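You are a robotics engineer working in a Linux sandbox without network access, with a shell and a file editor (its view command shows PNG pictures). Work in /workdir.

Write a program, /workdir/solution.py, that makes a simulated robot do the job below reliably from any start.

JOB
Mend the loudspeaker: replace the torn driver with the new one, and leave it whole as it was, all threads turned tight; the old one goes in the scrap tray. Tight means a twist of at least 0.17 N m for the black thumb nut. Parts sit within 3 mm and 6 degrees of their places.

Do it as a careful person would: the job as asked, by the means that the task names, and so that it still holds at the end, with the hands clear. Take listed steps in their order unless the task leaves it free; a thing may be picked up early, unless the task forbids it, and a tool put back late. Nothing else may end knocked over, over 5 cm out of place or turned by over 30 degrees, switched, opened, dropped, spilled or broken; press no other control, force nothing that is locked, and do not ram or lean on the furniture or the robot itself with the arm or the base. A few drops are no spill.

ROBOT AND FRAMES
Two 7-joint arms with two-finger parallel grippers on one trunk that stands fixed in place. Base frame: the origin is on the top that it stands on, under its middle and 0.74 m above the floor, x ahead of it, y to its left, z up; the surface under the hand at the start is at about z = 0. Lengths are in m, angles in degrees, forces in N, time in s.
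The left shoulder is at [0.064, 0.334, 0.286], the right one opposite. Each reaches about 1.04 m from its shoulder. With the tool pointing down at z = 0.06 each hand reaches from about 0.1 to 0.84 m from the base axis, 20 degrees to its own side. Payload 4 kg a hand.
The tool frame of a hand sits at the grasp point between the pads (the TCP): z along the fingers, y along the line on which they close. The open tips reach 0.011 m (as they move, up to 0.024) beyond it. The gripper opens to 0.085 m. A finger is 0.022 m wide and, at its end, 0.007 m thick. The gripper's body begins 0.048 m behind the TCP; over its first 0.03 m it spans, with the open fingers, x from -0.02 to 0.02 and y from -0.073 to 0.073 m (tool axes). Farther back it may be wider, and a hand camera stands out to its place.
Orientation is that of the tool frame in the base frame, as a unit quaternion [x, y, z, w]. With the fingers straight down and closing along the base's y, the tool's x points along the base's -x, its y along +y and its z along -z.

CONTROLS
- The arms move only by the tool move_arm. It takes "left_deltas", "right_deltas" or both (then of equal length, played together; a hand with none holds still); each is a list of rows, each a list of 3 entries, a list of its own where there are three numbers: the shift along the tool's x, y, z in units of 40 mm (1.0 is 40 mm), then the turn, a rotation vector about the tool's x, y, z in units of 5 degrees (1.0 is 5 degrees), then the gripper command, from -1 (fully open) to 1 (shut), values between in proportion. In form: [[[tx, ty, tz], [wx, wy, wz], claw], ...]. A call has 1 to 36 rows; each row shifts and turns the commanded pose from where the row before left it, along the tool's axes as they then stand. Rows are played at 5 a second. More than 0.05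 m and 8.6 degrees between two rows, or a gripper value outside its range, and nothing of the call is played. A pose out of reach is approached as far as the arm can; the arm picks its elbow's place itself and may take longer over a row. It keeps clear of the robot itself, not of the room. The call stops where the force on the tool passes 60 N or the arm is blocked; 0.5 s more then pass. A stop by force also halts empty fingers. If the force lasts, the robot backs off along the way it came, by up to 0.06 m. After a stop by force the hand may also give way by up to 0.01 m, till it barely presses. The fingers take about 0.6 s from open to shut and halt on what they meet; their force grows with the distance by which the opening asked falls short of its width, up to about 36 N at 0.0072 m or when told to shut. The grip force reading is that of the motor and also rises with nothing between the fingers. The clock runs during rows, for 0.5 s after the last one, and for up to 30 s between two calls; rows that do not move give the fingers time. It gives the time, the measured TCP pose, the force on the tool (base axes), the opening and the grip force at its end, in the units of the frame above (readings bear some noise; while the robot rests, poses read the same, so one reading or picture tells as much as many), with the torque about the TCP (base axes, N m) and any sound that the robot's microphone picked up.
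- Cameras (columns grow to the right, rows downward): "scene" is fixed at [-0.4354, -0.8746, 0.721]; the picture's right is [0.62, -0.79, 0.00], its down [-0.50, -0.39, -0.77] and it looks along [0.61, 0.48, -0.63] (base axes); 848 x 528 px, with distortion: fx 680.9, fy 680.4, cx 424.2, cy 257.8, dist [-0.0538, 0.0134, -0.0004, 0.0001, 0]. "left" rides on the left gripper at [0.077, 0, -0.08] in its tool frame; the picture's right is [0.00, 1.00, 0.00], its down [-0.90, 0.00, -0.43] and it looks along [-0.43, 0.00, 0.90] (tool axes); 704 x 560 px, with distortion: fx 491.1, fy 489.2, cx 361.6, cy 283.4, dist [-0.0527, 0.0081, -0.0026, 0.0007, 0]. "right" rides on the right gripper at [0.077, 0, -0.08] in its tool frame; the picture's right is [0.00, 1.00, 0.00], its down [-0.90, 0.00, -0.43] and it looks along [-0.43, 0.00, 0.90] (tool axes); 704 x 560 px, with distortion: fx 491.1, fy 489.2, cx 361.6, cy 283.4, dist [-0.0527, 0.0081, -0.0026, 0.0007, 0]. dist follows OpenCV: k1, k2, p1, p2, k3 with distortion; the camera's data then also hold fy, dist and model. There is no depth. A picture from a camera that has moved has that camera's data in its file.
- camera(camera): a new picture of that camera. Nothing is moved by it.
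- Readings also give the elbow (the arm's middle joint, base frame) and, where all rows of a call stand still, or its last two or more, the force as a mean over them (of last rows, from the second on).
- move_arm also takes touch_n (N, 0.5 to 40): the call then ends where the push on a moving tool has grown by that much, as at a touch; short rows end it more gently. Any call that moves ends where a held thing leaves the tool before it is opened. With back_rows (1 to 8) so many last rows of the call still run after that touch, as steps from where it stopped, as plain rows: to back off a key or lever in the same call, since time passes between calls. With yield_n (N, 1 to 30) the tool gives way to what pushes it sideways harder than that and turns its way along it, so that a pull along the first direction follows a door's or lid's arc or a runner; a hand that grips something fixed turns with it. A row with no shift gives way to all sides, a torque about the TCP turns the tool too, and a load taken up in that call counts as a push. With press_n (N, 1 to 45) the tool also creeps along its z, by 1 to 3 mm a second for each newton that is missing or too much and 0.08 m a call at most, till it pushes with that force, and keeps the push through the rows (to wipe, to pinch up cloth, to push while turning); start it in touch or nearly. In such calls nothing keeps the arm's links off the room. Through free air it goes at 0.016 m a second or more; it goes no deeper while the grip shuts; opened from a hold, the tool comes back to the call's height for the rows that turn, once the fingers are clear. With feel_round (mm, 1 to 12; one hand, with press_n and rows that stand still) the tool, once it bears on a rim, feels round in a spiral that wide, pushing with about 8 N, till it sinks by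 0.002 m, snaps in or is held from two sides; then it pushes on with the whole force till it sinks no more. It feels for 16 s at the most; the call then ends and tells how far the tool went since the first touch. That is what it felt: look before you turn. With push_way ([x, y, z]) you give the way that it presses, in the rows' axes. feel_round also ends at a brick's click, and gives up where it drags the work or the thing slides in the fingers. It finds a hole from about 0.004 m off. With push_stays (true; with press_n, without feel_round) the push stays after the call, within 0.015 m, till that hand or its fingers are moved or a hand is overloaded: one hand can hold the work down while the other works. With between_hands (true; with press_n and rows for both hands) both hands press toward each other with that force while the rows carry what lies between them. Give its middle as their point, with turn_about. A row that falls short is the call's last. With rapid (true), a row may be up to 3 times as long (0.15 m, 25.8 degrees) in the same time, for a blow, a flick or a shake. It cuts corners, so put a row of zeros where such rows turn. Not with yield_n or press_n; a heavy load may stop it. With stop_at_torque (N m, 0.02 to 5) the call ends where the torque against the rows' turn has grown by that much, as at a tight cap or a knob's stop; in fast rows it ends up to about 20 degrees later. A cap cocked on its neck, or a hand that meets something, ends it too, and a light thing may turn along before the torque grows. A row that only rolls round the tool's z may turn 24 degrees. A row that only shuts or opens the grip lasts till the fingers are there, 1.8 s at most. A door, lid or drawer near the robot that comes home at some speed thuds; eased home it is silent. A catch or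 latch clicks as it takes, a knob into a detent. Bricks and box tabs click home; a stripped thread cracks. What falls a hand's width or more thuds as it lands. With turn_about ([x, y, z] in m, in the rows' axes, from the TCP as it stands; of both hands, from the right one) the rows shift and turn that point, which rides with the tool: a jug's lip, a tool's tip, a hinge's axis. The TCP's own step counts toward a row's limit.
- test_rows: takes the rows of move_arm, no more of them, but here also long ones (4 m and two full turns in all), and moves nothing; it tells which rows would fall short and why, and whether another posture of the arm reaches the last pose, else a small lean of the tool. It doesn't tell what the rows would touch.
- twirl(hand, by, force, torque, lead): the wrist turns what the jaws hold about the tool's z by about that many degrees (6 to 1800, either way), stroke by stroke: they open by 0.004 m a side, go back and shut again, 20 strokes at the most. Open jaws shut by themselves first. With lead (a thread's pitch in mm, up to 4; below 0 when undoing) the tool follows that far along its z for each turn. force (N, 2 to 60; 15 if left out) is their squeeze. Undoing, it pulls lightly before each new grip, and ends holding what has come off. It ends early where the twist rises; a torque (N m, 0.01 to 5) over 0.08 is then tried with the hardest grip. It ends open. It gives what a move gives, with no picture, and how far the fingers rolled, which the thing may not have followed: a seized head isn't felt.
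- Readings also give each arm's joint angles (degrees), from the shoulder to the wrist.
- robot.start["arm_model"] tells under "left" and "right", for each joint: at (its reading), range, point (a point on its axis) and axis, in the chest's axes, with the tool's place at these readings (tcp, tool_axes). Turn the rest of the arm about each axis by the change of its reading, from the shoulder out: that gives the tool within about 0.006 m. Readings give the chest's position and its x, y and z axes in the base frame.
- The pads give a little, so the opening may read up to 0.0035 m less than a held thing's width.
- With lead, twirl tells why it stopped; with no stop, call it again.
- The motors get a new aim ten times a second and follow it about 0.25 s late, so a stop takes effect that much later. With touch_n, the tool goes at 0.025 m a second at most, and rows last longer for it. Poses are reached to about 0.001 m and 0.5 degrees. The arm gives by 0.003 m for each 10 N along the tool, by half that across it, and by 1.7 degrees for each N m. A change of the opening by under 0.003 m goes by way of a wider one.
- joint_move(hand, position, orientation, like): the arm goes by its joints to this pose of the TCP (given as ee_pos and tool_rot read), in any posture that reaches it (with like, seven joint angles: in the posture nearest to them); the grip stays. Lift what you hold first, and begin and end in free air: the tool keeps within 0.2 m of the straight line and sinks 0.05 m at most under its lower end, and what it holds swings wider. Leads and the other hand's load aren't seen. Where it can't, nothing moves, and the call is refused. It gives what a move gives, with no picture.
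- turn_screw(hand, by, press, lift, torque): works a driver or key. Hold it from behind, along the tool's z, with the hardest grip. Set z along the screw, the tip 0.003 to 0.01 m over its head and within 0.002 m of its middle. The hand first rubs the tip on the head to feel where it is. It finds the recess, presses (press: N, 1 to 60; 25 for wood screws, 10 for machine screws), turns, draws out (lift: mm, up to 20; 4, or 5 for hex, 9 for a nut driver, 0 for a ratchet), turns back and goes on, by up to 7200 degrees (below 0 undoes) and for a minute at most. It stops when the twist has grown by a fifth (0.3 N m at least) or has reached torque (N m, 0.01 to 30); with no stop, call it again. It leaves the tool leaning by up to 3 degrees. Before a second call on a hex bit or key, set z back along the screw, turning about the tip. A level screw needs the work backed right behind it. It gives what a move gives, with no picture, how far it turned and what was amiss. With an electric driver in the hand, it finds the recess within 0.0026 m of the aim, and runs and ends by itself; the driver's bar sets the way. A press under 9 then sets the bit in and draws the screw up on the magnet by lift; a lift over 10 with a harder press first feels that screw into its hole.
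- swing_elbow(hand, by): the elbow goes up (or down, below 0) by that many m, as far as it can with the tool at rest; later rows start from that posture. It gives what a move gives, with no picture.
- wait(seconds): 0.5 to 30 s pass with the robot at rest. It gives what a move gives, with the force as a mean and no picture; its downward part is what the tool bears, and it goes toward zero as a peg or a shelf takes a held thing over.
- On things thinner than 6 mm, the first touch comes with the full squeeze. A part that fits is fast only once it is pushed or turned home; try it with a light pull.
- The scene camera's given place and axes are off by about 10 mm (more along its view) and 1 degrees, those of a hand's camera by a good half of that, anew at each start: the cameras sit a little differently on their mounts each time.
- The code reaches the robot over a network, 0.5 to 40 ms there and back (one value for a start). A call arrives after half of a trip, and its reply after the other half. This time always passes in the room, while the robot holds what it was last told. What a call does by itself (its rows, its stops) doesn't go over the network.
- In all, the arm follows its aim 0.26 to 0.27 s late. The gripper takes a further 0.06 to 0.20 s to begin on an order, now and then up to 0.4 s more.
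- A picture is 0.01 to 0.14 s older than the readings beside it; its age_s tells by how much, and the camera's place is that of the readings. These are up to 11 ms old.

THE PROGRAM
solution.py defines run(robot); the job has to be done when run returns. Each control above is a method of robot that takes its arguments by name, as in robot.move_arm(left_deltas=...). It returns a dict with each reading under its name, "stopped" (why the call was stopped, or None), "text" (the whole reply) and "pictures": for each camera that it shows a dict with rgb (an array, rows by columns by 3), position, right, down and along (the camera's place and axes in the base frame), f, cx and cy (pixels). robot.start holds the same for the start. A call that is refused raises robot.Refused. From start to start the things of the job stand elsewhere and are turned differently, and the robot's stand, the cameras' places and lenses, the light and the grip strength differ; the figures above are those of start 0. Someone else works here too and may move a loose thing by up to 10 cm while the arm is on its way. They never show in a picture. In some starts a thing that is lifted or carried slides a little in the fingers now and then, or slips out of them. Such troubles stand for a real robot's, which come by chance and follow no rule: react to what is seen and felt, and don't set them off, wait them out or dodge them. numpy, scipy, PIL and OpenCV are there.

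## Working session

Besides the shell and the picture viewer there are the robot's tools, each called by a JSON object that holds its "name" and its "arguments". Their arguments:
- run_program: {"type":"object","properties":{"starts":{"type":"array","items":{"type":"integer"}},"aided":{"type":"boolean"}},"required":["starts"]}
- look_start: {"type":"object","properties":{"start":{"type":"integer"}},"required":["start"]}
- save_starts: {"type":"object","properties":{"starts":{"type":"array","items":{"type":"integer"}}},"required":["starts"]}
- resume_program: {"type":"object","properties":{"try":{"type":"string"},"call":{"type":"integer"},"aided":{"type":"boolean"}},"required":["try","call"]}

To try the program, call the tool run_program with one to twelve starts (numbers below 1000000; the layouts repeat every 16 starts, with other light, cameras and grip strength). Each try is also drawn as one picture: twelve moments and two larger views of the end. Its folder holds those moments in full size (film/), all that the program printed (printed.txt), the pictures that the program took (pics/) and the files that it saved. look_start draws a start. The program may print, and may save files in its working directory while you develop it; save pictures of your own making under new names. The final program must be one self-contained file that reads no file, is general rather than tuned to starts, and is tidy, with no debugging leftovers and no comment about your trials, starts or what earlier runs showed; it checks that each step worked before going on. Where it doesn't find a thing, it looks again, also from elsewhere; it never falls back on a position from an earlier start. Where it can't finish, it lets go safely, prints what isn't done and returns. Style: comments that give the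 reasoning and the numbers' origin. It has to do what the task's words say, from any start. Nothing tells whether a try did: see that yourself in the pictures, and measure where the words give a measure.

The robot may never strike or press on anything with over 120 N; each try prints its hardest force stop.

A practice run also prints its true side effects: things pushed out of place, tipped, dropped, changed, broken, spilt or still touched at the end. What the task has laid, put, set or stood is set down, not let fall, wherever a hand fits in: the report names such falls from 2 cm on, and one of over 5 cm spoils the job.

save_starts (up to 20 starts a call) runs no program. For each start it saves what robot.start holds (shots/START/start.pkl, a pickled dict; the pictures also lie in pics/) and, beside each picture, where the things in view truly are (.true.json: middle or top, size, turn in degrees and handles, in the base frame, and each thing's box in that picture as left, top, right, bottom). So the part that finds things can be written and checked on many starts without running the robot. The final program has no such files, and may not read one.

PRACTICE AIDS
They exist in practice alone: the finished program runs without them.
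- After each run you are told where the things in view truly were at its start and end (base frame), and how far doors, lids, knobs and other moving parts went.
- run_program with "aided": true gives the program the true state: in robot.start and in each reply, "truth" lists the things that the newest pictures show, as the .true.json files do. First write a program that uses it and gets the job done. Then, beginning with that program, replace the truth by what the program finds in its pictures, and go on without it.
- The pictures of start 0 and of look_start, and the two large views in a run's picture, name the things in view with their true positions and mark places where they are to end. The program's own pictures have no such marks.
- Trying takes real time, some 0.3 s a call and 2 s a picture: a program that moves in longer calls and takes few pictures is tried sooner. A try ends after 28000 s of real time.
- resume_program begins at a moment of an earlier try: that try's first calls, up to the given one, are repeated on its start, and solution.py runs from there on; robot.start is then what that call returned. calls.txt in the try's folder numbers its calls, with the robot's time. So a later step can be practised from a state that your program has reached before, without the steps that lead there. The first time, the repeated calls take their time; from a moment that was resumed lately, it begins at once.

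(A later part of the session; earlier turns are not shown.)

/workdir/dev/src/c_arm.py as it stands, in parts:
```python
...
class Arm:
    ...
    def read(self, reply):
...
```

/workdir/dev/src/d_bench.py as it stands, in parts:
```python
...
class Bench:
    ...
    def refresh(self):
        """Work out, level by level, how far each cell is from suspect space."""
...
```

```bash
cd /workdir; cat dev/src/f_scout.py dev/src/z_dev.py
```

```text
# ---------------------------------------------------------------- finding things

def camera_poses(target, yaws, tilts, distances, sides=0):
    """Tool poses that show target at some distances, and some focal lengths to the side. It is
    held a little above the picture's middle, clear of the fingers."""
    yaw, tilt, distance, side = np.stack(np.meshgrid(yaws, tilts, distances, sides), -1).reshape(-1, 4).T
    sight = np.c_[side, np.full(len(side), -0.06), np.ones(len(side))] * distance[:, None]
    return poses_with(CAMERA + sight @ CAMERA_AXES.T, target, yaw, tilt), np.c_[distance, side]


class Scout(Pilot):
    """Finds the things of the job in the cameras' pictures, and finds them again."""

    def hide_arms(self, picture, pieces):
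        """The links' shapes are rough, so what has a colour within them is not hidden."""
        picture.hidden |= picture.cover(pieces + STANDS) & ~(picture.wood | picture.red | picture.yellow)

    def look(self, arm):
        """A hand camera's picture, with the robot and what the hand holds left out."""
        picture = Picture(self.robot.camera(camera=arm.side)["pictures"][arm.side], arm.mount)
        arm.read_camera(picture.data)
        picture.hidden |= picture.cover([piece @ arm.axes.T + arm.place for piece in hand_pieces(arm.width)[:4]])
        if arm.hold:
            self.see_hold(arm, picture)
        self.hide_arms(picture, arm.covers()[:1] + self.other(arm).covers())
        return picture

    def hints(self, thing):
        """Where the scene camera, which is good to a few cm, sees something like it."""
        picture = Picture(self.robot.camera(camera="scene")["pictures"]["scene"])
        self.hide_arms(picture, [piece for arm in self.arms for piece in arm.covers()])
        tone = table_tone([picture], PROBES)
        if tone is None:
            return []
        table, middle = picture.table(tone), np.array([0.15, 0])
        if thing is self.bench.new:
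            return yellow_cones(picture, table, middle, 0.85)[:3]
        outline, colour, period = (BOX, picture.wood, 90) if thing is BOX else (TRAY, picture.red, 180)
        return [pose[:2] for _, pose in find_boxes(picture, outline, colour, table, middle, 0.85, period)[:3]]

    def view(self, target, distances, close=False, unlike=()):
        """Take a hand's camera to where it sees target well, and from another side than some
        earlier pictures; returns the arm and its picture."""
        poses, sights = camera_poses(target, np.arange(-180, 180, 15), (-15, 0, 12, 25, 35), distances)
        eyes = placed(CAMERA[None], poses)[:, 0]
        against = 8 * self.bench.screens(eyes, target) - poses[:, 4] / 25 + 15 * sights[:, 0]
        for picture in unlike:    # lines of sight 35 degrees apart give a good depth
            apart = length((eyes - target) / sights[:, :1] - (picture.place - target) / length(picture.place - target))
            against += 10 * np.maximum(1 - apart / 0.6, 0)
        # No look is worth going where the hand might touch something. A lost part may stand
        # on the grille, 0.14 high.
        clear = self.bench.suspicion(placed(np.concatenate(hand_pieces(FULL_OPENING)), poses)) == 0
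        against[poses[:, 2] < np.where(clear & close, 0.18, HIGH)] = np.inf
        arms = [arm for arm in self.arms if arm.hold] or [arm for arm in self.arms if arm.mount.any() or not close]

        def go():
            options = []
            for arm in arms:
                own = arm.unwound(poses)
                # A change of arms takes time; the first to work is the one that is nearer.
                change = 4 * (arm is not self.busy) if self.busy else 20 * length(target[:2] - arm.column)
                rolled = ((own[:, 3] - arm.outward(own)) / 150) ** 2    # which makes the elbow drift
                cost = self.cost(arm, own, arm.width) + arm.effort(own) + against + change + rolled
                options.append((cost.min(), arm, own[cost.argmin()]))
            cost, arm, pose = min(options, key=lambda option: option[0])
            if np.isinf(cost):
                raise NoWay("no camera gets there")
            self.travel(arm, pose)
            return arm, self.look(arm)
        return persist(go)

    def roam(self, spots):
        """Pictures from high above some spots, each with its bare table, which goes on the map."""
        for spot in spots:
            target = np.r_[spot[:2], 0]
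            cell = cell_of(target)
            if from_stands(target) < 0.02 or (self.bench.steepest[cell] > 0.8 and self.bench.leeway[0][cell] < -0.08):
                continue
            try:
                arm, picture = self.view(target, (0.44, 0.48, 0.54))
            except NoWay:
                continue
            if arm.tone is None:
                probes = [circle(radius, 0, spot[:2]) for radius in (0.1, 0.14, 0.18)]
                arm.tone = table_tone([picture], np.concatenate([PROBES, *probes]))
            if arm.tone is not None:
                table = picture.table(arm.tone)
                self.bench.carve(picture, table)
                yield picture, table

    def search(self, thing, last):
        """Pictures of ever more places where a thing may be: where it was, where the scene
        camera hints at it, and all round the cabinet (or the robot, if that isn't known)."""
        def spots():
            if last is not None:
                yield last
            hints = self.hints(thing) if thing in (BOX, TRAY, self.bench.new) else []
            yield from hints
            for spot in hints[:1] if last is None else [last]:
                yield from circle(0.12, 0, spot[:2], 4)
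            if self.bench.cabinet is None:
                for arm in self.arms:
                    yield from arm.column + 0.22 * heading(arm.outward(arm.pose) + np.array([0, 55, -55, -110, 110]))
            else:
                for radius, count in ((0.2, 6), (0.38, 10)):
                    yield from circle(radius, 0, self.bench.cabinet[:2], count)
        return self.roam(spots())

    def see_cabinet(self, picture):
        pose, share = fit([picture], [BOX], standing(0), self.bench.cabinet, (0.01, 0.01, 5))
        if share > 0.55:
            self.bench.set_cabinet(pose)
        return share > 0.55

    def see_tray(self, picture):
        pose, share = fit([picture], [TRAY], standing(0), self.bench.tray, (0.01, 0.01, 5))
        if share > 0.55:
            self.bench.tray = pose
        return share > 0.55

    def see_part(self, picture, part):
        foot, yaw, share = fit_part(picture, part.kind, part.foot, part.yaw)
        if share > FITS:
            part.foot, part.yaw = foot, yaw
        return share > FITS

    def see_hold(self, arm, picture):
        """Measure how the part sits in the fingers, and keep it out of the rest of the picture."""
        hold = arm.hold
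        if not arm.grips(hold.kind):
            raise Dropped(f"{hold.part.name} is not in the fingers")
        hold.sure = fit_hold(picture, hold, arm.axes, arm.place)
        picture.hidden |= picture.cover(hold.kind.placed(arm.axes @ hold.axes(), arm.place + arm.axes @ hold.foot))

    def find_cabinet(self):
        bench = self.bench
        for picture, table in self.search(BOX, bench.cabinet):
            for _, guess in find_boxes(picture, BOX, picture.wood, table, picture.place, 0.5, 90):
                # The camera may still be 1 cm off its given place, so the height is left open.
                pose, share = fit([picture], [BOX], standing(0), np.r_[guess, 0], (0.01, 0.01, 8, 0.008))
                # The box looks the same from four sides; only one has no wood where the studs are.
                feet = np.concatenate([circle(0.001, CABINET_TOP + 0.002, stud, 6) for stud in STUDS])
                wood = [picture.sample(picture.wood, feet @ spin(pose[2] + turn).T + pose[[0, 1, 3]], 0.5).mean()
                        for turn in (0, 90, 180, 270)]
                if share > 0.55 and abs(pose[3]) < 0.025 and np.diff(np.sort(wood))[0] > 0.2:
                    bench.set_cabinet(pose[:3] + (0, 0, 90 * np.argmin(wood)))
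                    bench.refresh()
                    return
        raise Trouble("the cabinet is not to be seen")

    def spot_tray(self, picture, table):
        for _, guess in find_boxes(picture, TRAY, picture.red, table, picture.place, 0.5, 180):
            pose, share = fit([picture], [TRAY], standing(0), np.r_[guess, 0], (0.01, 0.01, 8, 0.008))
            if share > 0.55 and abs(pose[3]) < 0.025:
                self.bench.tray = pose[:3]
                return True
        return False

    def find_tray(self):
        if not any(self.spot_tray(*seen) for seen in self.search(TRAY, self.bench.tray)):
            raise Trouble("the scrap tray is not to be seen")
        self.bench.refresh()

    def traces(self, picture, table, part):
        """The pixels that may be a lost part's. What else looks like it is hidden."""
        bench, kind, grey = self.bench, part.kind.upright, picture.layers["grey"]
        alike = [TERMINALS @ spin(bench.cabinet[2]).T + bench.in_cabinet(np.zeros(3))]
        for other in bench.parts:
            if other.foot is not None and (other.kind is NUT or not other.mounted):
                alike += other.kind.placed(spin(other.yaw), other.foot)
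        if kind is RING:
            alike.append(TRAY.pieces[0] @ spin(bench.tray[2]).T + np.r_[bench.tray[:2], 0])
        picture.hidden |= picture.cover(alike)
        traces = picture.red if kind is RING else ~(table | picture.wood | picture.red)
        if kind in (NUT, DRIVER) and table.any():    # lit from above, black is as light as the table
            traces = traces & (grey < 1.15 * np.median(grey[table])) | picture.yellow
        return traces & (picture.hidden == 0)

    def likely(self, picture, table, part, near, reach):
        """Spots where the part may be, the nearest first."""
        bench, kind = self.bench, part.kind.upright
        if part.handled:
            traces, inner = self.traces(picture, table, part), ndimage.binary_erosion(bench.large, iterations=2)

            def allowed(z, points):
                return (np.abs(bench.ground(points) - z) < 0.01) & ~inner[cell_of(points)]
            spots = [np.r_[spot, z] for z in (0, CABINET_TOP) for spot in seeds(
                picture, traces, z + kind.height / 2, 1.1 * kind.width, near, reach, 0.3, partial(allowed, z))]
        else:
            spots = yellow_cones(picture, table, near, reach)
        return sorted(spots, key=lambda spot: length(spot[:2] - near[:2]))

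    def examine(self, part, spot):
        """Look closely at a spot; True if the part is there. One that has been handled may rest
        anyhow and on anything, which takes pictures from three sides to tell."""
        bench, kind, pictures, traces = self.bench, part.kind.upright, [], []
        for _ in range(3 if part.handled else 1):
            arm, picture = self.view(spot + UP * 0.02, (0.2, 0.24, 0.28, 0.32, 0.36, 0.44, 0.5), True, pictures)
            table = picture.smooth if arm.tone is None else picture.table(arm.tone)
            pictures.append(picture)
            traces.append(self.traces(picture, table, part) if part.handled else None)

        def merit(rest):    # a driver's outline is nearly the same upside down, but not its height
            return rest[2] - 0.1 * (abs(rest[0][2] - bench.ground(rest[0])) > 0.003) - (rest[0][2] < -0.004)
        if part.handled:
            rests = [rest for point in sightings(pictures, traces, kind.width, spot)
                     for rest in fit_fallen(pictures, kind, point)]
        else:
            rests = [(*fit_part(picture, kind, guess), kind)
                     for guess in [*yellow_cones(picture, table, spot, 0.025)[:1], spot]]
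        best = max(rests, key=merit, default=None)
        if best is None or merit(best) < FITS:
            return False
        part.foot, part.yaw, _, part.kind = best
        if abs(part.foot[2] - bench.ground(part.foot)) < 0.003:
            part.foot[2] = bench.ground(part.foot)
        offset = part.foot - bench.in_cabinet(part.socket)
        part.mounted = part.kind is kind and length(offset[:2]) < 0.003 and offset[2] < 0.003
        bench.set_cabinet(bench.cabinet)
        return True

    def find_part(self, part, near):
        """Find a part that isn't where it was thought to be."""
        part.lose(near)
        tried = []
        for picture, table in self.search(part, near):
            self.bench.refresh()
            for spot in self.likely(picture, table, part, picture.place if near is None else near, 0.35)[:3]:
                if all(length(spot - other) > 0.02 for other in tried):
                    tried.append(spot)
                    with suppress(NoWay):
                        if self.examine(part, spot):
                            return self.bench.refresh()
        raise Trouble(f"{part.name} is not to be seen")

    def calibrate(self, arm):
        """Find the camera's true seat, which is some 6 mm and 0.6 degrees from the given one:
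        look at the grille's holes from very different places, and make the views agree."""
        grille = self.bench.grille
        poses, sights = camera_poses(grille.foot + UP * GRILLE.height, np.arange(-180, 180, 15),
                                     (-12, 0, 15, 30), (0.14, 0.22), (-0.25, 0, 0.25))
        poses = arm.unwound(poses)
        cost = self.cost(arm, poses, arm.width)
        good = cost < cost.min() + 3
        poses, traits = poses[good], np.c_[poses[:, 3:] / (70, 30), sights / (0.06, 0.5)][good]
        chosen = [cost[good].argmin()] if good.any() else []
        while 0 < len(chosen) < 8:
            chosen.append(length(traits[:, None] - traits[chosen]).min(1).argmax())
        views = []
        for pose in sorted(poses[chosen], key=lambda pose: pose[3] * np.sign(poses[:, 3].mean() - arm.pose[3])):
            try:
                self.travel(arm, pose)
            except Replan:
                continue
            picture = self.look(arm)
            match = match_dots(picture, spin(grille.yaw), grille.foot, 0.035)
            if match is not None:
                views.append((picture, *match[2:]))
        if len(views) < 5:
            raise Trouble(f"the {arm.side} camera has too few views of the grille")
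        leeway = np.r_[np.full(3, 0.006), np.full(3, 0.01), 0.02, 0.02, 10]
        guess = np.r_[np.zeros(6), grille.foot[:2], grille.yaw]

        def errors(scaled):
            values, misses = guess + scaled * leeway, [scaled]
            axes, foot = standing(grille.foot[2])(values[6:])
            for picture, points, pixels in views:
                picture.remount(values[:6])
                misses.append((picture.pixel(points @ axes.T + foot) - pixels).ravel())
            return np.concatenate(misses)

        best = least_squares(errors, np.zeros(9), loss="soft_l1", f_scale=0.5)
        if best.fun.std() > 1:    # px; a third of that is usual
            raise Trouble("the grille moved while it was looked at")
        arm.mount = (best.x * leeway)[:6]

    def survey(self):
        """Find cabinet, tray and new driver, and the bare table between them."""
        bench = self.bench
        self.find_cabinet()
        if not self.busy.mount.any():
            self.calibrate(self.busy)
        driver = []
        for picture, table in self.roam([bench.cabinet, *circle(0.2, 0, bench.cabinet[:2], 6)]):
            self.see_cabinet(picture)
            if bench.tray is None:
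                self.spot_tray(picture, table)
            driver += self.likely(picture, table, bench.new, bench.cabinet, 0.5)
            bench.refresh()
        if bench.tray is None:
            self.find_tray()
        self.find_part(bench.new, driver[0] if driver else None)




# ================================================================ dev wrapper
import pickle, time, traceback, os, json, glob, builtins
np.set_printoptions(precision=3, suppress=True, linewidth=200)
LOG = open('log.txt', 'w')
ST = dict(t=0, calls=0, pics=0, truth=[], cpu=time.process_time())
def log(*a): builtins.print('%6.1f' % ST['t'], *a, file=LOG, flush=True)
def print(*a): log('PRINT', *a); builtins.print('%.0f' % ST['t'], *a)
def P(p): return '(%.1f %.1f %.1f y%.1f t%.1f)' % (*(p[:3] * 1000), *p[3:])
def mm(v): return None if v is None else np.round(np.array(v) * 1000, 1)
class Spy:
    def __init__(s, robot): s.r = robot; s.start = robot.start; s.Refused = robot.Refused
    def __getattr__(s, name):
        def call(**k):
            ST['calls'] += 1
            try: rep = getattr(s.r, name)(**k)
            except s.Refused as e: log('REFUSED', name, e); raise
            ST['t'] = rep.get('time_s', ST['t'])
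            if name == 'camera':
                ST['pics'] += 1; ST['truth'] = rep.get('truth', [])
            snd = [v for kk, v in rep.items() if ('sound' in kk or 'heard' in kk) and v]
            if snd: log('SOUND', snd)
            if name == 'test_rows' and 'every row' not in rep['text']: log('   test:', rep['text'][-400:].replace('\n', ' | '))
            if name == 'swing_elbow': log('   swing', k['hand'], np.round(rep[k['hand'] + '_joint angles']))
            if name == 'move_arm':
                side = 'left' if 'left_deltas' in k else 'right'; ST['stop'] = rep['stopped']
                if rep['stopped'] and 'asked' not in rep['stopped'] and 'feel_round' not in k: log('   STOP', rep['stopped'], rep[side + '_ee_pos'], rep[side + '_ft_force'], rep[side + '_gripper_width'])
                ex = [l for l in rep['text'].split('\n') if not l.startswith(('left_', 'right_', 'chest', 'time_s', 'stopped')) and 'joints allow' not in l and l.strip()]
                if ex: log('   text', ex)
                if length(np.array(rep[side + '_ft_force'])) > 9: log('   FORCE', rep[side + '_ft_force'], rep[side + '_ee_pos'])
            return rep
        return call
NAMES = {'nut': 'black thumb nut', 'grille': 'round grille', 'ring': 'red spacer ring', 'torn': 'torn driver', 'new': 'new driver'}
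def true_of(name, near):
    key = next((v for k, v in NAMES.items() if k in name), name)
    c = [t for t in ST['truth'] if key in t['name'] and 'centre' in t]
    if not c or near is None: return None
    t = min(c, key=lambda t: length(np.array(t['centre'][:2]) - near[:2]))
    ft = np.r_[t['centre'][:2], t['foot_top_z'][0]]
    if 'grille' in key: ft[:2] -= spin(t['yaw'])[:2, :2] @ [0, 0.0092]
    if 'cabinet' in key: ft[:2] += spin(t['yaw'])[:2, :2] @ [0, 0.0067]
    return ft, t['yaw'], t['tilt']
def err(name, foot, yaw=None):
    t = true_of(name, foot)
    return '' if t is None else ' | err %s yaw %s tilt %s' % (mm(foot - t[0]), t[1] if yaw is None else '%.1f' % wrap(yaw - t[1]), t[2])
def spy(cls, name, text):
    old = getattr(cls, name)
    def new(s, *a, **k):
        r = old(s, *a, **k)
        try:
            t = text(s, r, *a, **k)
            if t is not None: log(' ', name, t)
        except Exception: log('LOGFAIL', name, traceback.format_exc())
        return r
    setattr(cls, name, new)
def keep(s, pic, arm):
    pickle.dump(dict(pic={**pic.data, 'rgb': cv2.imencode('.png', pic.data['rgb'])[1]}, hidden=np.packbits(pic.hidden), mount=arm.mount, p=arm.place, R=arm.axes, w=arm.width, tone=arm.tone, truth=ST['truth'],
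                     hold=arm.hold and (arm.hold.foot, arm.hold.tilt, arm.hold.turn, arm.hold.part.name, arm.hold.kind.lean)), open('cam_%06.1f.pkl' % ST['t'], 'wb'))
_fit = fit
def fit(*a, **k):
    r = _fit(*a, **k); ST['shares'] = '[%.2f]' % r[1]; return r
_init = Replan.__init__
Replan.__init__ = lambda s, *a: (log('   replan:', *a), _init(s, *a))[1]
NoWay.__init__ = lambda s, *a: (log('   noway:', *a), _init(s, *a))[1]
spy(Scout, 'look', keep)
spy(Scout, 'hints', lambda s, r, thing: [mm(x) for x in r])
spy(Pilot, 'drive', lambda s, r, arm, way, onward=(): f"{arm.side} {P(way[-1])} top {max(w[2] for w in way):.2f} q {np.round(arm.joints[:3])} elb {length(arm.elbow - arm.links(arm.pose[None])[0, 1]):.2f}")
spy(Scout, 'see_cabinet', lambda s, r, p: f"{r} {ST['shares']} {mm(s.bench.cabinet[:2])} {s.bench.cabinet[2]:.2f}" + err('cabinet', np.r_[s.bench.cabinet[:2], 0], s.bench.cabinet[2]))
spy(Scout, 'find_cabinet', lambda s, r: f"{ST['shares']} {s.bench.cabinet} tone {s.busy.tone:.3f}" + err('cabinet', np.r_[s.bench.cabinet[:2], 0], s.bench.cabinet[2]))
spy(Scout, 'see_tray', lambda s, r, p: f"{r} {ST['shares']} {s.bench.tray}" + err('scrap tray', np.r_[s.bench.tray[:2], 0], s.bench.tray[2]))
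spy(Scout, 'spot_tray', lambda s, r, p, t: f"{ST['shares']} {s.bench.tray}" + err('scrap tray', np.r_[s.bench.tray[:2], 0], s.bench.tray[2]) if r else None)
spy(Scout, 'see_part', lambda s, r, p, part: f"{part.name} {r} {ST['shares']} {mm(part.foot)}" + err(part.name, part.foot, part.yaw if part.kind is GRILLE else None))
spy(Scout, 'find_part', lambda s, r, part, near: f"{part.name} lean {part.kind.lean} yaw {part.yaw:.0f} {mm(part.foot)}" + err(part.name, part.foot))
spy(Scout, 'examine', lambda s, r, part, spot: f"{r} {mm(spot)}" + err(part.name, spot))
_ff = fit_fallen
def fit_fallen(*a):
    r = list(_ff(*a)); b = sorted(r, key=lambda x: -x[2])
    log('   fallen', mm(a[2]), ['%.2f l%d z%.0f' % (x[2], x[3].lean, x[0][2] * 1000) for x in b[:1] + [x for x in b if abs(x[3].lean - b[0][3].lean) > 20][:1]]); return r
spy(Scout, 'likely', lambda s, r, p, t, part, *a: f"{part.name} {[mm(x) for x in r]}" if r else None)
spy(Scout, 'see_hold', lambda s, r, arm, p: f"{arm.hold.part.name} {arm.hold.sure} {ST['shares']} sunk {arm.hold.sunk*1000:.1f} foot-plan {mm(arm.hold.foot - Hold.planned(arm.hold.part, arm.pose[4]).foot)} dtilt {arm.hold.tilt - arm.pose[4]:.1f} w {arm.width}" + err(arm.hold.part.name, arm.place + arm.axes @ arm.hold.foot))
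spy(Scout, 'calibrate', lambda s, r, arm: f"{arm.side} {mm(arm.mount[:3])} {np.degrees(arm.mount[3:])} n {ST.get('n')} rms {ST.get('rms'):.2f}")
_ls = least_squares
def least_squares(*a, **k):
    r = _ls(*a, **k); ST['rms'] = r.fun.std(); ST['n'] = len(r.fun) // 2; return r
spy(Arm, 'creep', lambda s, r, z, *a: f"{r} to {z*1000:.1f} at {P(s.measured())} f {s.force}")
spy(Job, 'plan_pick', lambda s, r, part, where, ch: f"{part.name} {where} {r[0].side} {P(r[2])} {P(r[3])}")
spy(Job, 'plan_turning', lambda s, r, nut, ch: f"{nut.name} {r[0].side} tilt {r[1].tilt:.1f} {r[2][0]:.0f}..{r[2][-1]:.0f} at {r[3]:.0f}")
spy(Job, 'stroke_ends', lambda s, r, *a: np.round(r))
spy(Arm, 'feel_round', lambda s, r: f"{P(s.measured())} {ST.get('stop')}")
spy(Arm, 'untwist', lambda s, r: np.round(s.joints))
spy(Arm, 'twist', lambda s, r: f"{r:.3f}" if r > 0.07 else None)
spy(Job, 'spin_on', lambda s, r, arm, hold, *a: f"{r} {hold.part.undone:.0f}")
spy(Job, 'stroke', lambda s, r, arm, hold, *a, **k: f"{r} {hold.part.undone:.0f} off {mm(arm.place - arm.pose[:3])} f {arm.force} q3 {arm.joints[2]:.0f} w {arm.width}" if r or DEV.get('strokes') else None)
spy(Bench, 'carve', lambda s, r, *a: '')
_drive = Pilot.drive
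def drive(s, arm, way, onward=()):
    rng = ST.setdefault('rng', np.random.default_rng(int(s.robot.start['pictures']['scene']['f'] * 1000)))
    key = (ST.get('step'), arm.hold and arm.hold.part.name)
    if arm.hold and DEV.get('drop') and key not in ST.setdefault('dropped', set()):
        ST['dropped'].add(key)
        if rng.random() < DEV['drop']:
            arm.move(*way[:rng.integers(1, len(way))])
            if DEV.get('lift'): s.rise(arm, arm.pose[2] + rng.choice(DEV['lift']))
            log('INJECT DROP', arm.hold.part.name, mm(arm.place + arm.axes @ arm.hold.foot))
            arm.grip(arm.width + 0.012); arm.grip(0)
            raise Dropped('it left the fingers (injected)')
    return _drive(s, arm, way, onward)
Pilot.drive = drive
def save(job, k):
    b = job.bench
    pickle.dump(dict(k=k, calls=ST['calls'], bench={n: getattr(b, n) for n in ('cabinet', 'tray', 'shunned', 'open_spots', 'covered', 'steepest')}, empty=np.packbits(b.empty),
                     parts=[(p.mounted, p.foot, p.yaw, p.undone) for p in b.parts], arms=[(a.mount, a.tone, a.opening) for a in job.arms], busy=job.busy and job.busy.side,
                     where=[a.place for a in job.arms]), open('state_%02d.pkl' % k, 'wb'))
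def restore(job, d):
    b = job.bench; b.__dict__.update(d['bench']); b.empty = np.unpackbits(d['empty'])[:b.empty.size].reshape(b.empty.shape) > 0
    for p, v in zip(b.parts, d['parts']): p.mounted, p.foot, p.yaw, p.undone = v
    for a, v in zip(job.arms, d['arms']): a.mount, a.tone, a.opening = v
    job.busy = next((a for a in job.arms if a.side == d['busy']), None); b.refresh()
def run(robot):
    job = Job(Spy(robot)); steps = job.steps(); first = 0; ST['t'] = robot.start['time_s']
    if DEV.get('state'):
        ds = [pickle.load(open(f, 'rb')) for f in glob.glob(DEV['state'])]
        d = min(ds, key=lambda d: sum(length(a.place - w) for a, w in zip(job.arms, d['where']))); restore(job, d); first = d['k']
    def wrapped(k, name, step):
        def go():
            ST['step'] = k; log('STEP', k, name, 'calls', ST['calls'], 'cpu %.0f' % (time.process_time() - ST['cpu'])); save(job, k)
            step()
        return name, go
    chosen = [wrapped(k, *s) for k, s in enumerate(steps) if k >= first and k in DEV.get('steps', range(99))]
    job.steps = lambda: chosen + ([('probe', lambda: probe(job))] if DEV.get('probe') else [])
    try: job.mend()
    except Exception: log(traceback.format_exc()); builtins.print(traceback.format_exc()[-600:])
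    save(job, 99); log('END calls', ST['calls'], 'pics', ST['pics'], 'cpu %.0f' % (time.process_time() - ST['cpu']))
```

```bash
cd /workdir; cat dev/src/g_job.py; cat dev/p4.py; cat dev/lib.py
```

```text
# ---------------------------------------------------------------- the job

ON_TABLE, IN_TRAY, IN_PLACE = "on the table", "in the scrap tray", "in its place"
YAWS = np.arange(0, 360, 5)
TILTS = (0, 6, -6, 12, -12, 18, -18, 24, -24, 30, -30, 36, -36)
STEEP = (42, -42, 48, -48, 54, 60, 66)    # for fallen parts; tilted back more, the camera would touch
# The wrist's torque is read to about 0.01 N m, and free turning takes up to 0.02 of it.
ASKED, TIGHT = 0.17, 0.22
SHORTEST = 30    # stroke that is worth making


class Job(Scout):

    # ---- planning

    def grips_at(self, arm, hold, feet, yaws):
        """The hand's poses with a part's foot at feet, and what speaks against each."""
        poses = arm.unwound(hold.poses(feet, yaws))
        cost = self.cost(arm, raised(poses, hold.sunk), hold.kind.width + SPARE, but=hold.part)
        return poses, cost + 0.3 * arm.strain(hold.hover(poses, np.atleast_2d(feet)[0]))

    def goals(self, part, where):
        """Places for a part's foot, and what speaks against each."""
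        if where is ON_TABLE:
            return self.bench.spots(part.kind.upright)
        foot = np.r_[self.bench.tray[:2], TRAY_FLOOR] if where is IN_TRAY else self.bench.in_cabinet(part.socket)
        return foot[None], np.zeros(1)

    def best_placing(self, arm, hold, goals, yaws):
        """The cost, the pose and the foot of the best way to set a part down."""
        if not len(goals[0]):
            return np.inf, None, None
        feet, yaw = np.repeat(goals[0], len(yaws), 0), np.tile(yaws, len(goals[0]))
        poses, cost = self.grips_at(arm, hold, feet, yaw)
        cost += np.repeat(goals[1], len(yaws))
        if hold.kind.lean % 180 and not feet[:, 2].any():    # it is yet to be swung upright from there
            lying = replace(hold.part, kind=hold.kind)
            cost += np.min([self.grips_at(arm, Hold.planned(lying, tilt, turn), feet, yaw + hold.turn - turn)[1]
                            for tilt, turn in ((-30, 0), (36, 180))], 0)
        return cost.min(), poses[cost.argmin()], feet[cost.argmin()]

    def plan_pick(self, part, where, choices):
        """The best arm and grip to take a part somewhere, of choices (arm, tilt). Returns the
        arm, the hold, the pose that takes it, and the pose and the foot that set it down."""
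        if part.kind.lean:
            return self.plan_righting(part, where)
        goals, best, least = self.goals(part, where), None, np.inf
        for arm, tilt in choices:
            hold = Hold.planned(part, tilt)
            takes, cost = self.grips_at(arm, hold, part.foot, YAWS)
            cost += 1.5 * (arm is not self.busy) + 0.3 * arm.effort(takes)
            if cost.min() >= least:
                continue
            if part.kind is GRILLE and where is IN_PLACE:    # it goes back the way round it was
                puts, more = self.grips_at(arm, hold, goals[0][0], YAWS + self.bench.cabinet[2] - part.yaw)
                cost += more
                put, foot = puts[cost.argmin()], goals[0][0]
            else:
                more, put, foot = self.best_placing(arm, hold, goals, YAWS[::4] if where is ON_TABLE else YAWS)
                cost += more
            if cost.min() < least:
                best, least = (arm, hold, takes[cost.argmin()], put, foot), cost.min()
        if best is None:
            raise NoWay(f"no grip brings {part.name} {where}")
        return best

    def plan_righting(self, part, where):
        """The same for a fallen part, which is gripped across its axis and swung upright. If there
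        is little room for that, it is first moved as it lies; as such it also goes into the tray."""
        kind, goals = part.kind, [goal[:12] for goal in self.goals(part, where)]
        best, least = None, np.inf
        for tilt, arm, turn in product(TILTS + STEEP, self.arms, (0, 180)):
            hold = Hold.planned(part, tilt, turn)
            takes, cost = self.grips_at(arm, hold, part.foot, [part.yaw - turn] if kind.lean % 180 else YAWS)
            cost += 1.5 * (arm is not self.busy)
            if kind.floor + FINGER_HALF * abs(heading(tilt)[1]) > kind.waist:    # the pads would miss the waist
                continue
            for after, price in ((hold.righted(), 0), (hold, 8 * (where is ON_TABLE))):
                if min(STEEP) <= after.tilt <= max(STEEP) and cost.min() + price < least:
                    more, put, foot = self.best_placing(arm, after, goals, YAWS[::4])
                    if cost.min() + price + more < least:
                        best, least = (arm, hold, takes[cost.argmin()], put, foot), cost.min() + price + more
        if best is None:
            raise NoWay(f"no grip gets hold of {part.name} as it lies")
        return best

    def plan_turning(self, nut, choices):
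        """The arm, the hold, the yaws and the easiest of them, for strokes that are long and
        easy. In strokes of over 192 degrees the arm swings its elbow far out to help the wrist."""
        seat, best, least = self.bench.in_cabinet(nut.socket), None, np.inf
        for arm, tilt in choices:
            hold = Hold.planned(nut, tilt)
            yaws = bearing(seat[:2] - arm.column) + np.arange(-20, 21) * ROW_TURN
            cost = self.grips_at(arm, hold, seat, yaws)[1] + abs(tilt) / 4 + 0.5 * (arm is not self.busy)
            if not nut.mounted and not arm.hold:
                cost += self.grips_at(arm, hold, nut.foot, YAWS[::2])[1].min()
            for rows in range(6, 25):
                worst = np.lib.stride_tricks.sliding_window_view(cost, rows + 1).max(1) + 80 / rows
                if worst.min() < least:
                    span = slice(worst.argmin(), worst.argmin() + rows + 1)
                    best, least = (arm, hold, yaws[span], yaws[span][cost[span].argmin()]), worst.min()
        if best is None:
            raise NoWay(f"no hand can turn {nut.name}")
        return best

    def stroke_ends(self, arm, hold, yaws):
        """The least and the greatest of some yaws that the robot says a hand at a nut gets to."""
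        foot, ends = hold.part.foot, []
        self.make_room(arm, list(hold.poses(foot, yaws)))
        for side in (yaws[yaws < arm.pose[3] - 1][::-1], yaws[yaws > arm.pose[3] + 1]):
            side = np.r_[arm.pose[3], side]
            for poses in (hold.poses(foot, side), hold.hover(hold.poses(foot, side), foot)):
                crowded = np.flatnonzero(np.isinf(self.crowding(arm, poses, [self.other(arm).pose])))
                for short in (arm.first_short(poses), *crowded[:1]):
                    if short is not None:
                        side = side[:max(short - 1, 1)]
            ends.append(side[-1])
        return ends

    def turning_choices(self):
        return [(arm, tilt) for tilt in (0, 5, -5, 10, -10) for arm in self.arms]

    def ready(self, arm):
        """An arm's camera is measured before the arm first works. Then the plan is made anew."""
        if not arm.mount.any():
            self.calibrate(arm)
            raise Replan("the arm has been elsewhere meanwhile")

    # ---- taking and setting down

    def close_in(self, arm, hold, yaw):
        """From above a part, look at it and bring the open fingers round it."""
        part, kind = hold.part, hold.kind
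        arm.grip(kind.width + SPARE)
        picture = self.look(arm)
        if part.mounted and not self.see_cabinet(picture):
            self.find_cabinet()
            raise Replan("the cabinet was moved")
        # A nut on its stud is best placed by the cabinet, whose long edges fit to 0.1 mm. So
        # is any other part that sits in it too crooked to be recognised.
        if not (part.mounted and kind is NUT) and not self.see_part(picture, part) and not part.mounted:
            self.find_part(part, part.foot)
            raise Replan(f"{part.name} was moved")
        pose = arm.unwound(hold.poses(part.foot, part.yaw - hold.turn if kind.lean % 180 else yaw))[0]
        arm.move(raised(pose, arm.pose[2] - pose[2]))
        arm.move(raised(pose, kind.height - hold.lowest() + 0.005), step=0.02)
        part.handled = True
        if arm.creep(pose[2]):
            arm.blocked.append(pose)
            raise Trouble(f"the fingers met something beside {part.name}")

    def shut(self, arm, part):
        arm.grip(0)
        if not arm.grips(part.kind):
            part.lose(part.foot)
            raise Trouble(f"the fingers shut to {arm.width:.3f} on {part.name}")

    def draw_out(self, arm, kind, z):
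        """Lift a gripped part to where the hand is at height z; False if it holds fast, and then
        the hand is back where it was. The cabinet tips at a pull of 4 N on a stud, and lifts at
        8 N in its middle, where a driver's 1.5 N come on top."""
        pose, force = arm.pose, 2.5 if kind is NUT else 5.5
        stuck = arm.creep(min(pose[2] + 0.004, z), 0.0006, force) or arm.creep(z, 0.0012, force + 0.5)
        if stuck:
            arm.move(pose, step=0.002)
        return not stuck

    def take_up(self, arm, hold):
        """Lift the gripped part; False if it holds fast."""
        part, kind, pose = hold.part, hold.kind, arm.pose
        foot = (part.foot - arm.place) @ arm.axes * (1, 0, 1)    # the fingers centre it
        arm.hold = Hold(part, kind, foot, hold.tilt, part.yaw - arm.measured()[3] if kind is GRILLE else hold.turn)
        if part.mounted and not self.draw_out(arm, kind, pose[2] + kind.entry - kind.seat + 0.004):
            arm.hold = None
            return False
        above = hold.hover(pose, part.foot)
        part.lose(part.foot)
        self.bench.refresh()
        arm.move(above, step=0.01)
        self.look(arm)
        return True

    def locate(self, part):
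        """Find a part if it was lost, and stand it up if it has fallen over and is no scrap."""
        for _ in range(6):
            if part.foot is None and not self.holder(part):
                self.find_part(part, part.last)
            if not part.kind.lean or part is self.bench.torn:
                return
            self.put(self.holder(part) or self.pick(part, ON_TABLE, []), ON_TABLE)
        raise Trouble(f"{part.name} does not stand up")

    def pick(self, part, where, choices):
        def go():
            if part.kind.lean and where is IN_PLACE:
                raise Trouble(f"{part.name} has fallen over")
            arm, hold, take, put, foot = self.plan_pick(part, where, choices)
            self.ready(arm)
            above = hold.hover(take, part.foot)
            self.travel(arm, above, [take, *self.route(arm, above, hold.hover(put, foot)), put])
            self.close_in(arm, hold, take[3])
            return arm, hold, put[4] != take[4]
        arm, hold, swung = persist(go)
        self.shut(arm, part)
        if not self.take_up(arm, hold):
            raise Trouble(f"{part.name} is stuck")
        if swung:
            arm.hold = arm.hold.righted()
            part.kind = arm.hold.kind
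        return arm

    def aim(self, arm, where, foot, yaw):
        """Look at the held part and at its goal; returns the foot and the yaw for it now."""
        bench, hold, picture = self.bench, arm.hold, self.look(arm)
        if where is ON_TABLE:
            patch = np.concatenate([circle(share * hold.kind.radius, 0, foot[:2]) for share in (0.4, 0.8, 1.2)])
            odd = picture.red | picture.wood | picture.yellow | (picture.darkness(151) > 0.45)
            if hold.sure and picture.sample(odd, patch).mean() > 0.1:
                bench.shunned.append(foot)
                raise Replan("something is on that spot")
            return foot, yaw
        # The finger ends clear what lies under them by 3 mm, but by only 1.7 round the ring.
        if not hold.sure or (where is IN_PLACE and hold.sunk > (0.0015 if hold.kind is RING else 0.0023)):
            raise NoWay(f"{hold.part.name} has slid in the fingers")
        if not (self.see_tray if where is IN_TRAY else self.see_cabinet)(picture):
            (self.find_tray if where is IN_TRAY else self.find_cabinet)()
            raise Replan("the goal was moved")
        if hold.kind is GRILLE:
            yaw = bench.cabinet[2] - hold.turn
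        return self.goals(hold.part, where)[0][0], yaw

    def seat(self, arm, foot, yaw):
        """Lower the held part into its place in the cabinet; returns where its foot is."""
        hold, kind = arm.hold, arm.hold.kind
        depth = kind.entry - kind.seat
        for count in range(6):
            arm.move(raised(arm.unwound(hold.poses(foot, yaw))[0], depth + 0.005), step=0.015)
            foot, yaw = self.aim(arm, IN_PLACE, foot, yaw)
            pose = arm.unwound(hold.poses(foot, yaw))[0]
            arm.move(raised(pose, depth + 0.003))
            # A part that catches stays too high by half of depth or more, or by 7 mm.
            enough = pose[2] + min(depth / 3, 0.003)
            if not arm.creep(pose[2] - 0.006):
                raise Trouble(f"nothing bears {hold.part.name} in its place")
            # The arm lands within 1 mm, which is often too much for a nut but seldom for the rest.
            if arm.place[2] > enough and (kind is NUT or count > 1):
                arm.feel_round()
            if arm.place[2] < enough or not self.draw_out(arm, kind, pose[2] + depth + 0.004):
                return foot
        raise Trouble(f"{hold.part.name} will not go in")

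    def lower(self, arm, where, yaws=YAWS):
        """Carry the held part to its goal and lower it till it rests there; returns its foot."""
        hold = arm.hold

        def go():
            tried = YAWS[::4] if where is ON_TABLE else yaws
            if hold.kind is GRILLE and where is IN_PLACE:
                tried = [self.bench.cabinet[2] - hold.turn]
            cost, pose, foot = self.best_placing(arm, hold, self.goals(hold.part, where), tried)
            if np.isinf(cost):
                raise NoWay(f"{hold.part.name} cannot be set down {where} in this grip")
            self.travel(arm, hold.hover(pose, foot), [pose])
            foot, yaw = self.aim(arm, where, foot, pose[3])
            if where is IN_PLACE:
                return self.seat(arm, foot, yaw)
            pose = arm.unwound(hold.poses(foot, yaw))[0]
            doubt = 0.003 + hold.sunk if hold.sure else 0.015
            arm.move(raised(pose, doubt + 0.005), step=0.015)
            if arm.creep(pose[2] - doubt - 0.003) and arm.place[2] < pose[2] + doubt:
                return foot
            self.bench.shunned.append(foot)
            arm.move(hold.hover(pose, foot), step=0.01)
            raise Replan("the part does not rest where it should")
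        return persist(go)

    def let_go(self, arm, foot, mounted):
        part, turn = arm.hold.part, arm.hold.turn
        part.foot, part.yaw, part.mounted = foot, arm.measured()[3] + turn, mounted
        arm.hold = None
        self.bench.refresh()

    def put(self, arm, where):
        """Set the held part down, let go, and see that it is there."""
        hold, part = arm.hold, arm.hold.part
        foot = self.lower(arm, where)
        self.let_go(arm, foot, where is IN_PLACE)
        arm.grip(part.kind.width + SPARE)
        arm.move(hold.hover(arm.pose, foot), step=0.01)
        picture = self.look(arm)
        if part.mounted and self.see_cabinet(picture):
            foot = part.foot
        seen = not part.kind.lean and self.see_part(picture, part)    # one that leans may roll on
        if where is IN_PLACE and not (seen and length(part.foot - foot) < 0.002):
            raise Trouble(f"{part.name} is not seen {where}")
        if not seen:
            self.find_part(part, foot)
        if where is IN_TRAY and self.bench.ground(part.foot) != TRAY_FLOOR:
            raise Trouble(f"{part.name} is not seen {where}")

    def holder(self, part):
        return next((arm for arm in self.arms if arm.hold and arm.hold.part is part), None)

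    def bring(self, part, where):
        """Take a part somewhere, by way of the table if no one grip will do for both ends."""
        choices = [(arm, tilt) for tilt in TILTS for arm in self.arms]
        for _ in range(4):
            self.locate(part)
            if where is ON_TABLE and part.foot is not None and part.foot[2] == 0:
                return
            try:
                self.put(self.holder(part) or self.pick(part, where, choices), where)
                if where is not ON_TABLE:
                    return
            except NoWay:
                if part.foot is not None:
                    self.bench.shunned.append(part.foot)
                self.put(self.holder(part) or self.pick(part, ON_TABLE, choices), ON_TABLE)
        raise NoWay(f"no grip brings {part.name} {where}")

    # ---- the nuts

    def sweep(self, arm, hold, yaw):
        """The poses that take the hand round a nut to some yaw."""
        count = int(abs(yaw - arm.pose[3]) / (ROW_TURN + 0.1)) + 1
        return hold.poses(hold.part.foot, np.linspace(arm.pose[3], yaw, count + 1)[1:])

    def stroke(self, arm, hold, yaw, **options):
        """Turn a gripped nut till the hand has some yaw; True if a torque ended the stroke."""
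        nut, before = hold.part, arm.measured()[3]
        poses = self.sweep(arm, hold, yaw)
        poses[:, 2] = arm.pose[2] + PITCH * (poses[:, 3] - arm.pose[3]) / 360
        stopped = arm.play([arm.pose, *poses], **options)
        nut.undone += arm.measured()[3] - before
        if abs(arm.torque) < 0.06:    # the cabinet creeps a little; follow it, but never drag it
            nut.foot[:2] += 0.3 * (arm.place - arm.pose[:3])[:2]
        return stopped

    def regrip(self, arm, hold, yaw):
        """Let go of a nut, turn the hand to some yaw, and grip the nut again."""
        arm.grip(NUT.width + 0.008)
        arm.move(*self.sweep(arm, hold, yaw))
        self.shut(arm, hold.part)

    def grip_nut(self, nut):
        """Grip a nut on its stud; returns the arm, the hold and the yaws at a stroke's ends."""
        def go():
            arm, hold, yaws, easiest = self.plan_turning(nut, self.turning_choices())
            self.ready(arm)
            pose = hold.poses(nut.foot, easiest)[0]
            self.travel(arm, hold.hover(pose, nut.foot), [pose])
            low, high = self.stroke_ends(arm, hold, yaws)
            if high - low < SHORTEST:
                arm.refuse([pose], "the hand cannot turn there")
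            self.close_in(arm, hold, easiest)
            return arm, hold, low, high
        arm, *rest = persist(go)
        self.shut(arm, nut)
        return arm, *rest

    def spin_off(self, arm, hold, low, high):
        """Seen from above, a nut comes off as the yaw grows. Past its thread it only spins."""
        nut = hold.part
        while nut.undone < (NUT_TURNS + 4) * 360:
            self.stroke(arm, hold, high)
            if nut.undone > NUT_TURNS * 360 + 120 and self.take_up(arm, hold):
                return
            self.regrip(arm, hold, low)
        nut.undone = NUT_TURNS * 360
        raise Trouble(f"{nut.name} does not come off")

    def unscrew(self, nut):
        self.locate(nut)
        if nut.mounted:
            self.spin_off(*self.grip_nut(nut))
        self.bring(nut, ON_TABLE)

    def spin_on(self, arm, hold, low, high):
        """Turn a gripped nut till it is tight; False if it never gets so, or does far too soon.

        Long strokes take it to 60 degrees before its seat. There its torque grows by 0.006 N m
        a degree, so from then on the steps are as short as the torque that is missing asks.
        Weak fingers slip over the knurl before TIGHT. The readings then fall between the
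        torque's peaks, so the longer that goes on, the less they need to be over ASKED."""
        nut, twist, most, past = hold.part, 0.0, 0.0, 0.0
        while most < np.interp(past, (40, 60, 200), (TIGHT, ASKED + 0.025, ASKED + 0.01)):
            if nut.undone < -2 * 360:
                return False
            if arm.pose[3] - low < 4:
                self.regrip(arm, hold, high)
            by, before = np.clip((TIGHT + 0.03 - twist) / 0.01, 4, 24), nut.undone
            if nut.undone - 60 > by and twist < 0.1:
                stopped = self.stroke(arm, hold, max(arm.pose[3] - nut.undone + 60, low), stop_at_torque=0.25)
            else:
                stopped = self.stroke(arm, hold, max(arm.pose[3] - by, low))
            past += (before - nut.undone) * (most > 0.12)
            twist = 0.1 if stopped else arm.twist()
            most = max(most, twist)
        return nut.undone + past < 360

    def set_on(self, nut):
        """Put a nut on its stud and keep hold of it; returns the same as grip_nut."""
        arm = self.holder(nut)
        if not arm:
            if nut.foot[2] > 0:
                self.bring(nut, ON_TABLE)
            arm, hold, *_ = self.plan_turning(nut, self.turning_choices())
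            self.pick(nut, IN_PLACE, [(arm, hold.tilt)])
        try:
            _, hold, yaws, _ = self.plan_turning(nut, [(arm, arm.hold.tilt)])
            foot = self.lower(arm, IN_PLACE, yaws[len(yaws) // 3:])
        except NoWay:
            self.put(arm, ON_TABLE)
            raise
        held = arm.hold
        self.let_go(arm, foot, True)
        nut.undone = NUT_TURNS * 360
        low, high = self.stroke_ends(arm, hold, yaws)
        # The first stroke is made before the fingers let go, so that the thread has the nut.
        self.stroke(arm, held, low, stop_at_torque=0.25)
        if high - low < SHORTEST:
            raise Trouble(f"the hand cannot turn {nut.name} in this grip")
        self.regrip(arm, hold, high)
        return arm, hold, low, high

    def screw_on(self, nut):
        self.locate(nut)
        nut.undone = min(nut.undone, NUT_TURNS * 360)
        arm, hold, low, high = self.grip_nut(nut) if nut.mounted else self.set_on(nut)
        if not self.spin_on(arm, hold, low, high):
            turned, nut.undone = NUT_TURNS * 360 - nut.undone, max(nut.undone, 0)
            self.regrip(arm, hold, low)
            self.spin_off(arm, hold, low, high)
            raise Trouble(f"{nut.name} was not tight on its seat after {turned:.0f} degrees")
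        arm.grip(NUT.width + SPARE)
        self.rise(arm, arm.pose[2] + 0.035)

    # ---- all in order

    def recover(self, height=0.2):
        """Open the fingers that carry nothing, so that they lift nothing, and draw back."""
        for arm in self.arms:
            if arm.hold and (arm.hold.part.mounted or not arm.grips(arm.hold.kind)):
                arm.hold.part.last, arm.hold = arm.place, None
            if not arm.hold and arm.opening == 0:
                arm.grip(min(arm.width + SPARE, FULL_OPENING))
            self.rise(arm, height)

    def steps(self):
        bench = self.bench
        return [("find the things", self.survey),
                *((f"take off {nut.name}", partial(self.unscrew, nut)) for nut in bench.nuts),
                *((f"put {part.name} {where}", partial(self.bring, part, where)) for part, where in (
                    (bench.grille, ON_TABLE), (bench.ring, ON_TABLE), (bench.torn, IN_TRAY),
                    (bench.new, IN_PLACE), (bench.ring, IN_PLACE), (bench.grille, IN_PLACE))),
                *((f"screw on {nut.name}", partial(self.screw_on, nut)) for nut in bench.nuts)]

    def mend(self):
        steps = self.steps()
        for number, (name, step) in enumerate(steps):
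            if not self.attempt(name, step):
                print("Not done:", "; ".join(name for name, _ in steps[number:]))
                break
        else:
            print("The loudspeaker is mended.")
        self.attempt("take the hands away", self.stand_back)

    def attempt(self, name, step):
        for count in range(6):
            for arm in self.arms:
                arm.refused.clear()
            try:
                if count:
                    self.recover()
                step()
                return True
            except (Trouble, self.robot.Refused) as trouble:
                print(f"Trying to {name}: {trouble}")
        return False

    def stand_back(self):
        self.recover()
        for arm in self.arms:
            if arm.hold:
                self.put(arm, ON_TABLE)
        self.recover(0.26)


def run(robot):
    Job(robot).mend()
def probe(job):
    b = job.bench; choices = [(arm, tilt) for tilt in TILTS for arm in job.arms]
    def shift(part):
        first = [1]
        def go():
            job.locate(part)
            if first or job.holder(part):
                first.clear(); job.put(job.holder(part) or job.pick(part, ON_TABLE, choices), ON_TABLE)
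        return go
    for k in range(3):
        ST['step'] = 20 + k; log('ROUND', k)
        if not job.attempt('shift new', shift(b.new)): break
    ST['step'] = 30
    if job.attempt('nut', partial(job.unscrew, b.nuts[0])):
        for k in range(3):
            ST['step'] = 31 + k; log('ROUND', k)
            if not job.attempt('shift nut', shift(b.nuts[0])): break
import glob,pickle,json,os,time
exec(''.join(open(f).read() for f in sorted(glob.glob('/workdir/dev/src/[a-y]_*.py'))))
np.set_printoptions(precision=2, suppress=True, linewidth=200)
def load(f): return pickle.load(open(sorted(glob.glob(f))[0],'rb'))
def gamma(p): return (255*(p.data['rgb'][:,:,::-1]/255.)**0.75).astype('u1')
def tile(ims,cols,sc,out='/tmp/m.png'):
    ims=[cv2.resize(i,None,fx=sc,fy=sc,interpolation=cv2.INTER_AREA) for i in ims]; h=max(i.shape[0] for i in ims); w=max(i.shape[1] for i in ims)
    M=np.zeros((-(-len(ims)//cols)*h,cols*w,3),'u1')
    for k,i in enumerate(ims): M[k//cols*h:k//cols*h+i.shape[0],k%cols*w:k%cols*w+i.shape[1]]=i
    cv2.imwrite(out,M)
def draw(im,p,outlines,axes,foot,col=(0,255,0)):
    for o in outlines:
        for u in p.pixel(rim_points(p,o,axes,foot)[0]@axes.T+foot): cv2.circle(im,tuple(np.clip(np.rint(u),-9,9999).astype(int).tolist()),1,col,-1)
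    return im
def truths(i):
    d={}
    for j in [k for k in map(int,os.listdir('/workdir/shots')) if k%16==i%16]:
      for f in ('scene','left','right'):
        for x in json.load(open(f'/workdir/shots/{j}/pics/000_{f}.true.json'))['things']:
            if 'centre' in x: d[x['name']]=x
    return d
def cam(f,mount=None):
    d=load(f); rgb=d['pic']['rgb']
    if rgb.ndim<3: rgb=cv2.imdecode(rgb,cv2.IMREAD_UNCHANGED)
    p=Picture({**d['pic'],'rgb':rgb}, d['mount'] if mount is None else mount)
    if 'hidden' in d: p.hidden=np.unpackbits(d['hidden'])[:p.hidden.size].reshape(p.hidden.shape).copy()
    return p,d
def label(im,t): cv2.putText(im,t,(6,24),0,0.8,(0,255,255),2); return im
```

```bash
cd /workdir; python3 - <<'E'
s=open('dev/stub.py').read()
s=s.replace("        b.refresh()\n        s.busy","        b.covered=~b.empty[0]; b.steepest[:]=0.5\n        if fs and 'covered' in d['bench']: b.covered=d['bench']['covered']; b.steepest=d['bench']['steepest']\n        b.refresh()\n        s.busy")
open('dev/stub.py','w').write(s)
E
(timeout 570 python3 dev/stub.py 0 0 1 2 3 4 5 6 7 > /tmp/s1.txt 2>&1 &  timeout 570 python3 dev/stub.py 0 8 9 10 11 12 13 14 15 > /tmp/s2.txt 2>&1; wait); cat /tmp/s1.txt /tmp/s2.txt | grep -e layout -e sim -e Trying -e 'Not done' -e Error -e refuse | cut -c1-150 | head -80
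```

```text
layout 0
  sim 1381 cpu 12
layout 1
  sim 1394 cpu 17
layout 2
  sim 1356 cpu 14
layout 3
  sim 1365 cpu 15
layout 4
  sim 1347 cpu 20
layout 5
  sim 1318 cpu 15
layout 6
  sim 1343 cpu 18
layout 7
  sim 1359 cpu 15
layout 8
      refuse left no way is clear (0.481 -0.024 0.420 y-40 t0)
      refuse left no way is clear (0.412 0.034 0.420 y-40 t0)
  sim 1300 cpu 14
layout 9
  sim 1394 cpu 19
layout 10
  sim 1382 cpu 15
layout 11
      refuse left no way is clear (0.098 -0.172 0.155 y0 t-18)
      refuse left no way is clear (0.090 -0.169 0.155 y-65 t12)
  sim 1479 cpu 21
layout 12
  sim 1350 cpu 19
layout 13
  sim 1346 cpu 18
layout 14
  sim 1367 cpu 14
layout 15
  sim 1372 cpu 15
```

```bash
cd /workdir; cat dev/mapv.py dev/shw.py dev/lg.sh; ls runs | tail -20
```

```text
exec(open('/workdir/dev/lib.py').read())
import sys
def bench_of(f):
    d=load(f); b=Bench(d['bench']['open_spots']); b.__dict__.update(d['bench']); b.empty=np.unpackbits(d['empty'])[:b.empty.size].reshape(b.empty.shape)>0
    for p,v in zip(b.parts,d['parts']): p.mounted,p.foot,p.yaw,p.undone=v
    b.refresh(); return b
def mapim(b,lv,layout,raw=None):
    im=np.zeros((*CELLS.shape[:2],3),'u1'); im[b.leeway[LEVELS]>0]=(60,0,0); im[b.leeway[lv]>0]=(0,110,0); im[(b.empty[lv] if raw is None else raw)&(b.leeway[lv]>0)]=(0,200,0)
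    im=cv2.resize(im,None,fx=4,fy=4,interpolation=0)
    l=truths(layout).get('loudspeaker leaflet')
    if l:
        c=np.array(l['centre'][:2])+(np.array([[1,1],[1,-1],[-1,-1],[-1,1]])*np.array(l['size'][:2])/2)@spin(l['yaw'])[:2,:2].T
        cv2.polylines(im,[(((c-CORNER)/CELL+.5)*4)[:,::-1].astype(np.int32)],True,(255,255,255))
    return im[::-1,::-1][120:560,230:780].copy()
if __name__=='__main__':
    ims=[]
    for a in sys.argv[1:]:
        b=bench_of(f'/workdir/runs/{a.replace("_","_start")}/state_99.pkl')
        ims+=[label(mapim(b,lv,int(a.split('_')[1])%16),f'{a} {lv}') for lv in (0,3,6)]
    tile(ims,3,0.9)
# shw.py run:time:name ...  crops round the true thing
exec(open('/workdir/dev/lib.py').read())
import sys
def nearest_cam(run,t):
    fs=sorted(glob.glob(f'/workdir/runs/{run.replace("_","_start")}/cam_*.pkl')); return min(fs,key=lambda f:abs(float(f[-10:-4])-t))
def crop(im,c,h=110,sc=2):
    c=np.array(c).astype(int); big=cv2.copyMakeBorder(im,400,400,400,400,0); c=np.clip(c,-250,900)+400
    return cv2.resize(big[c[1]-h:c[1]+h,c[0]-h:c[0]+h],None,fx=sc,fy=sc)
if __name__=='__main__':
    ims=[]
    for a in sys.argv[1:]:
        run,t,name=a.split(':'); p,d=cam(nearest_cam(run,float(t)))
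        c=[x for x in d['truth'] if name in x['name'] and 'centre' in x]
        if 'nut' in name: c=[x for x in c if abs(x['centre'][2]-0.104)>0.002] or c
        print(a,c[:1])
        im=gamma(p); ims.append(label(crop(im,p.pixel(np.array(c[0]['centre'])) if c else p.middle,130,1.5),a))
    tile(ims,4,1)
#!/bin/sh
# lg.sh RUN_START t0 t1 [exclude]
awk -v a=$2 -v b=$3 '$1+0>=a && $1+0<=b' /workdir/runs/$(echo $1 | sed 's/_/_start/')/log.txt | grep -v -e "${4:-XXXX}" | sed 's/  */ /g' | cut -c1-${W:-150}
015_start3
015_start5
016_start0
016_start14
017_start112
017_start114
017_start117
017_start118
017_start121
017_start123
017_start124
017_start131
017_start138
017_start143
018_start10
018_start12
018_start15
018_start2
018_start6
018_start9
```

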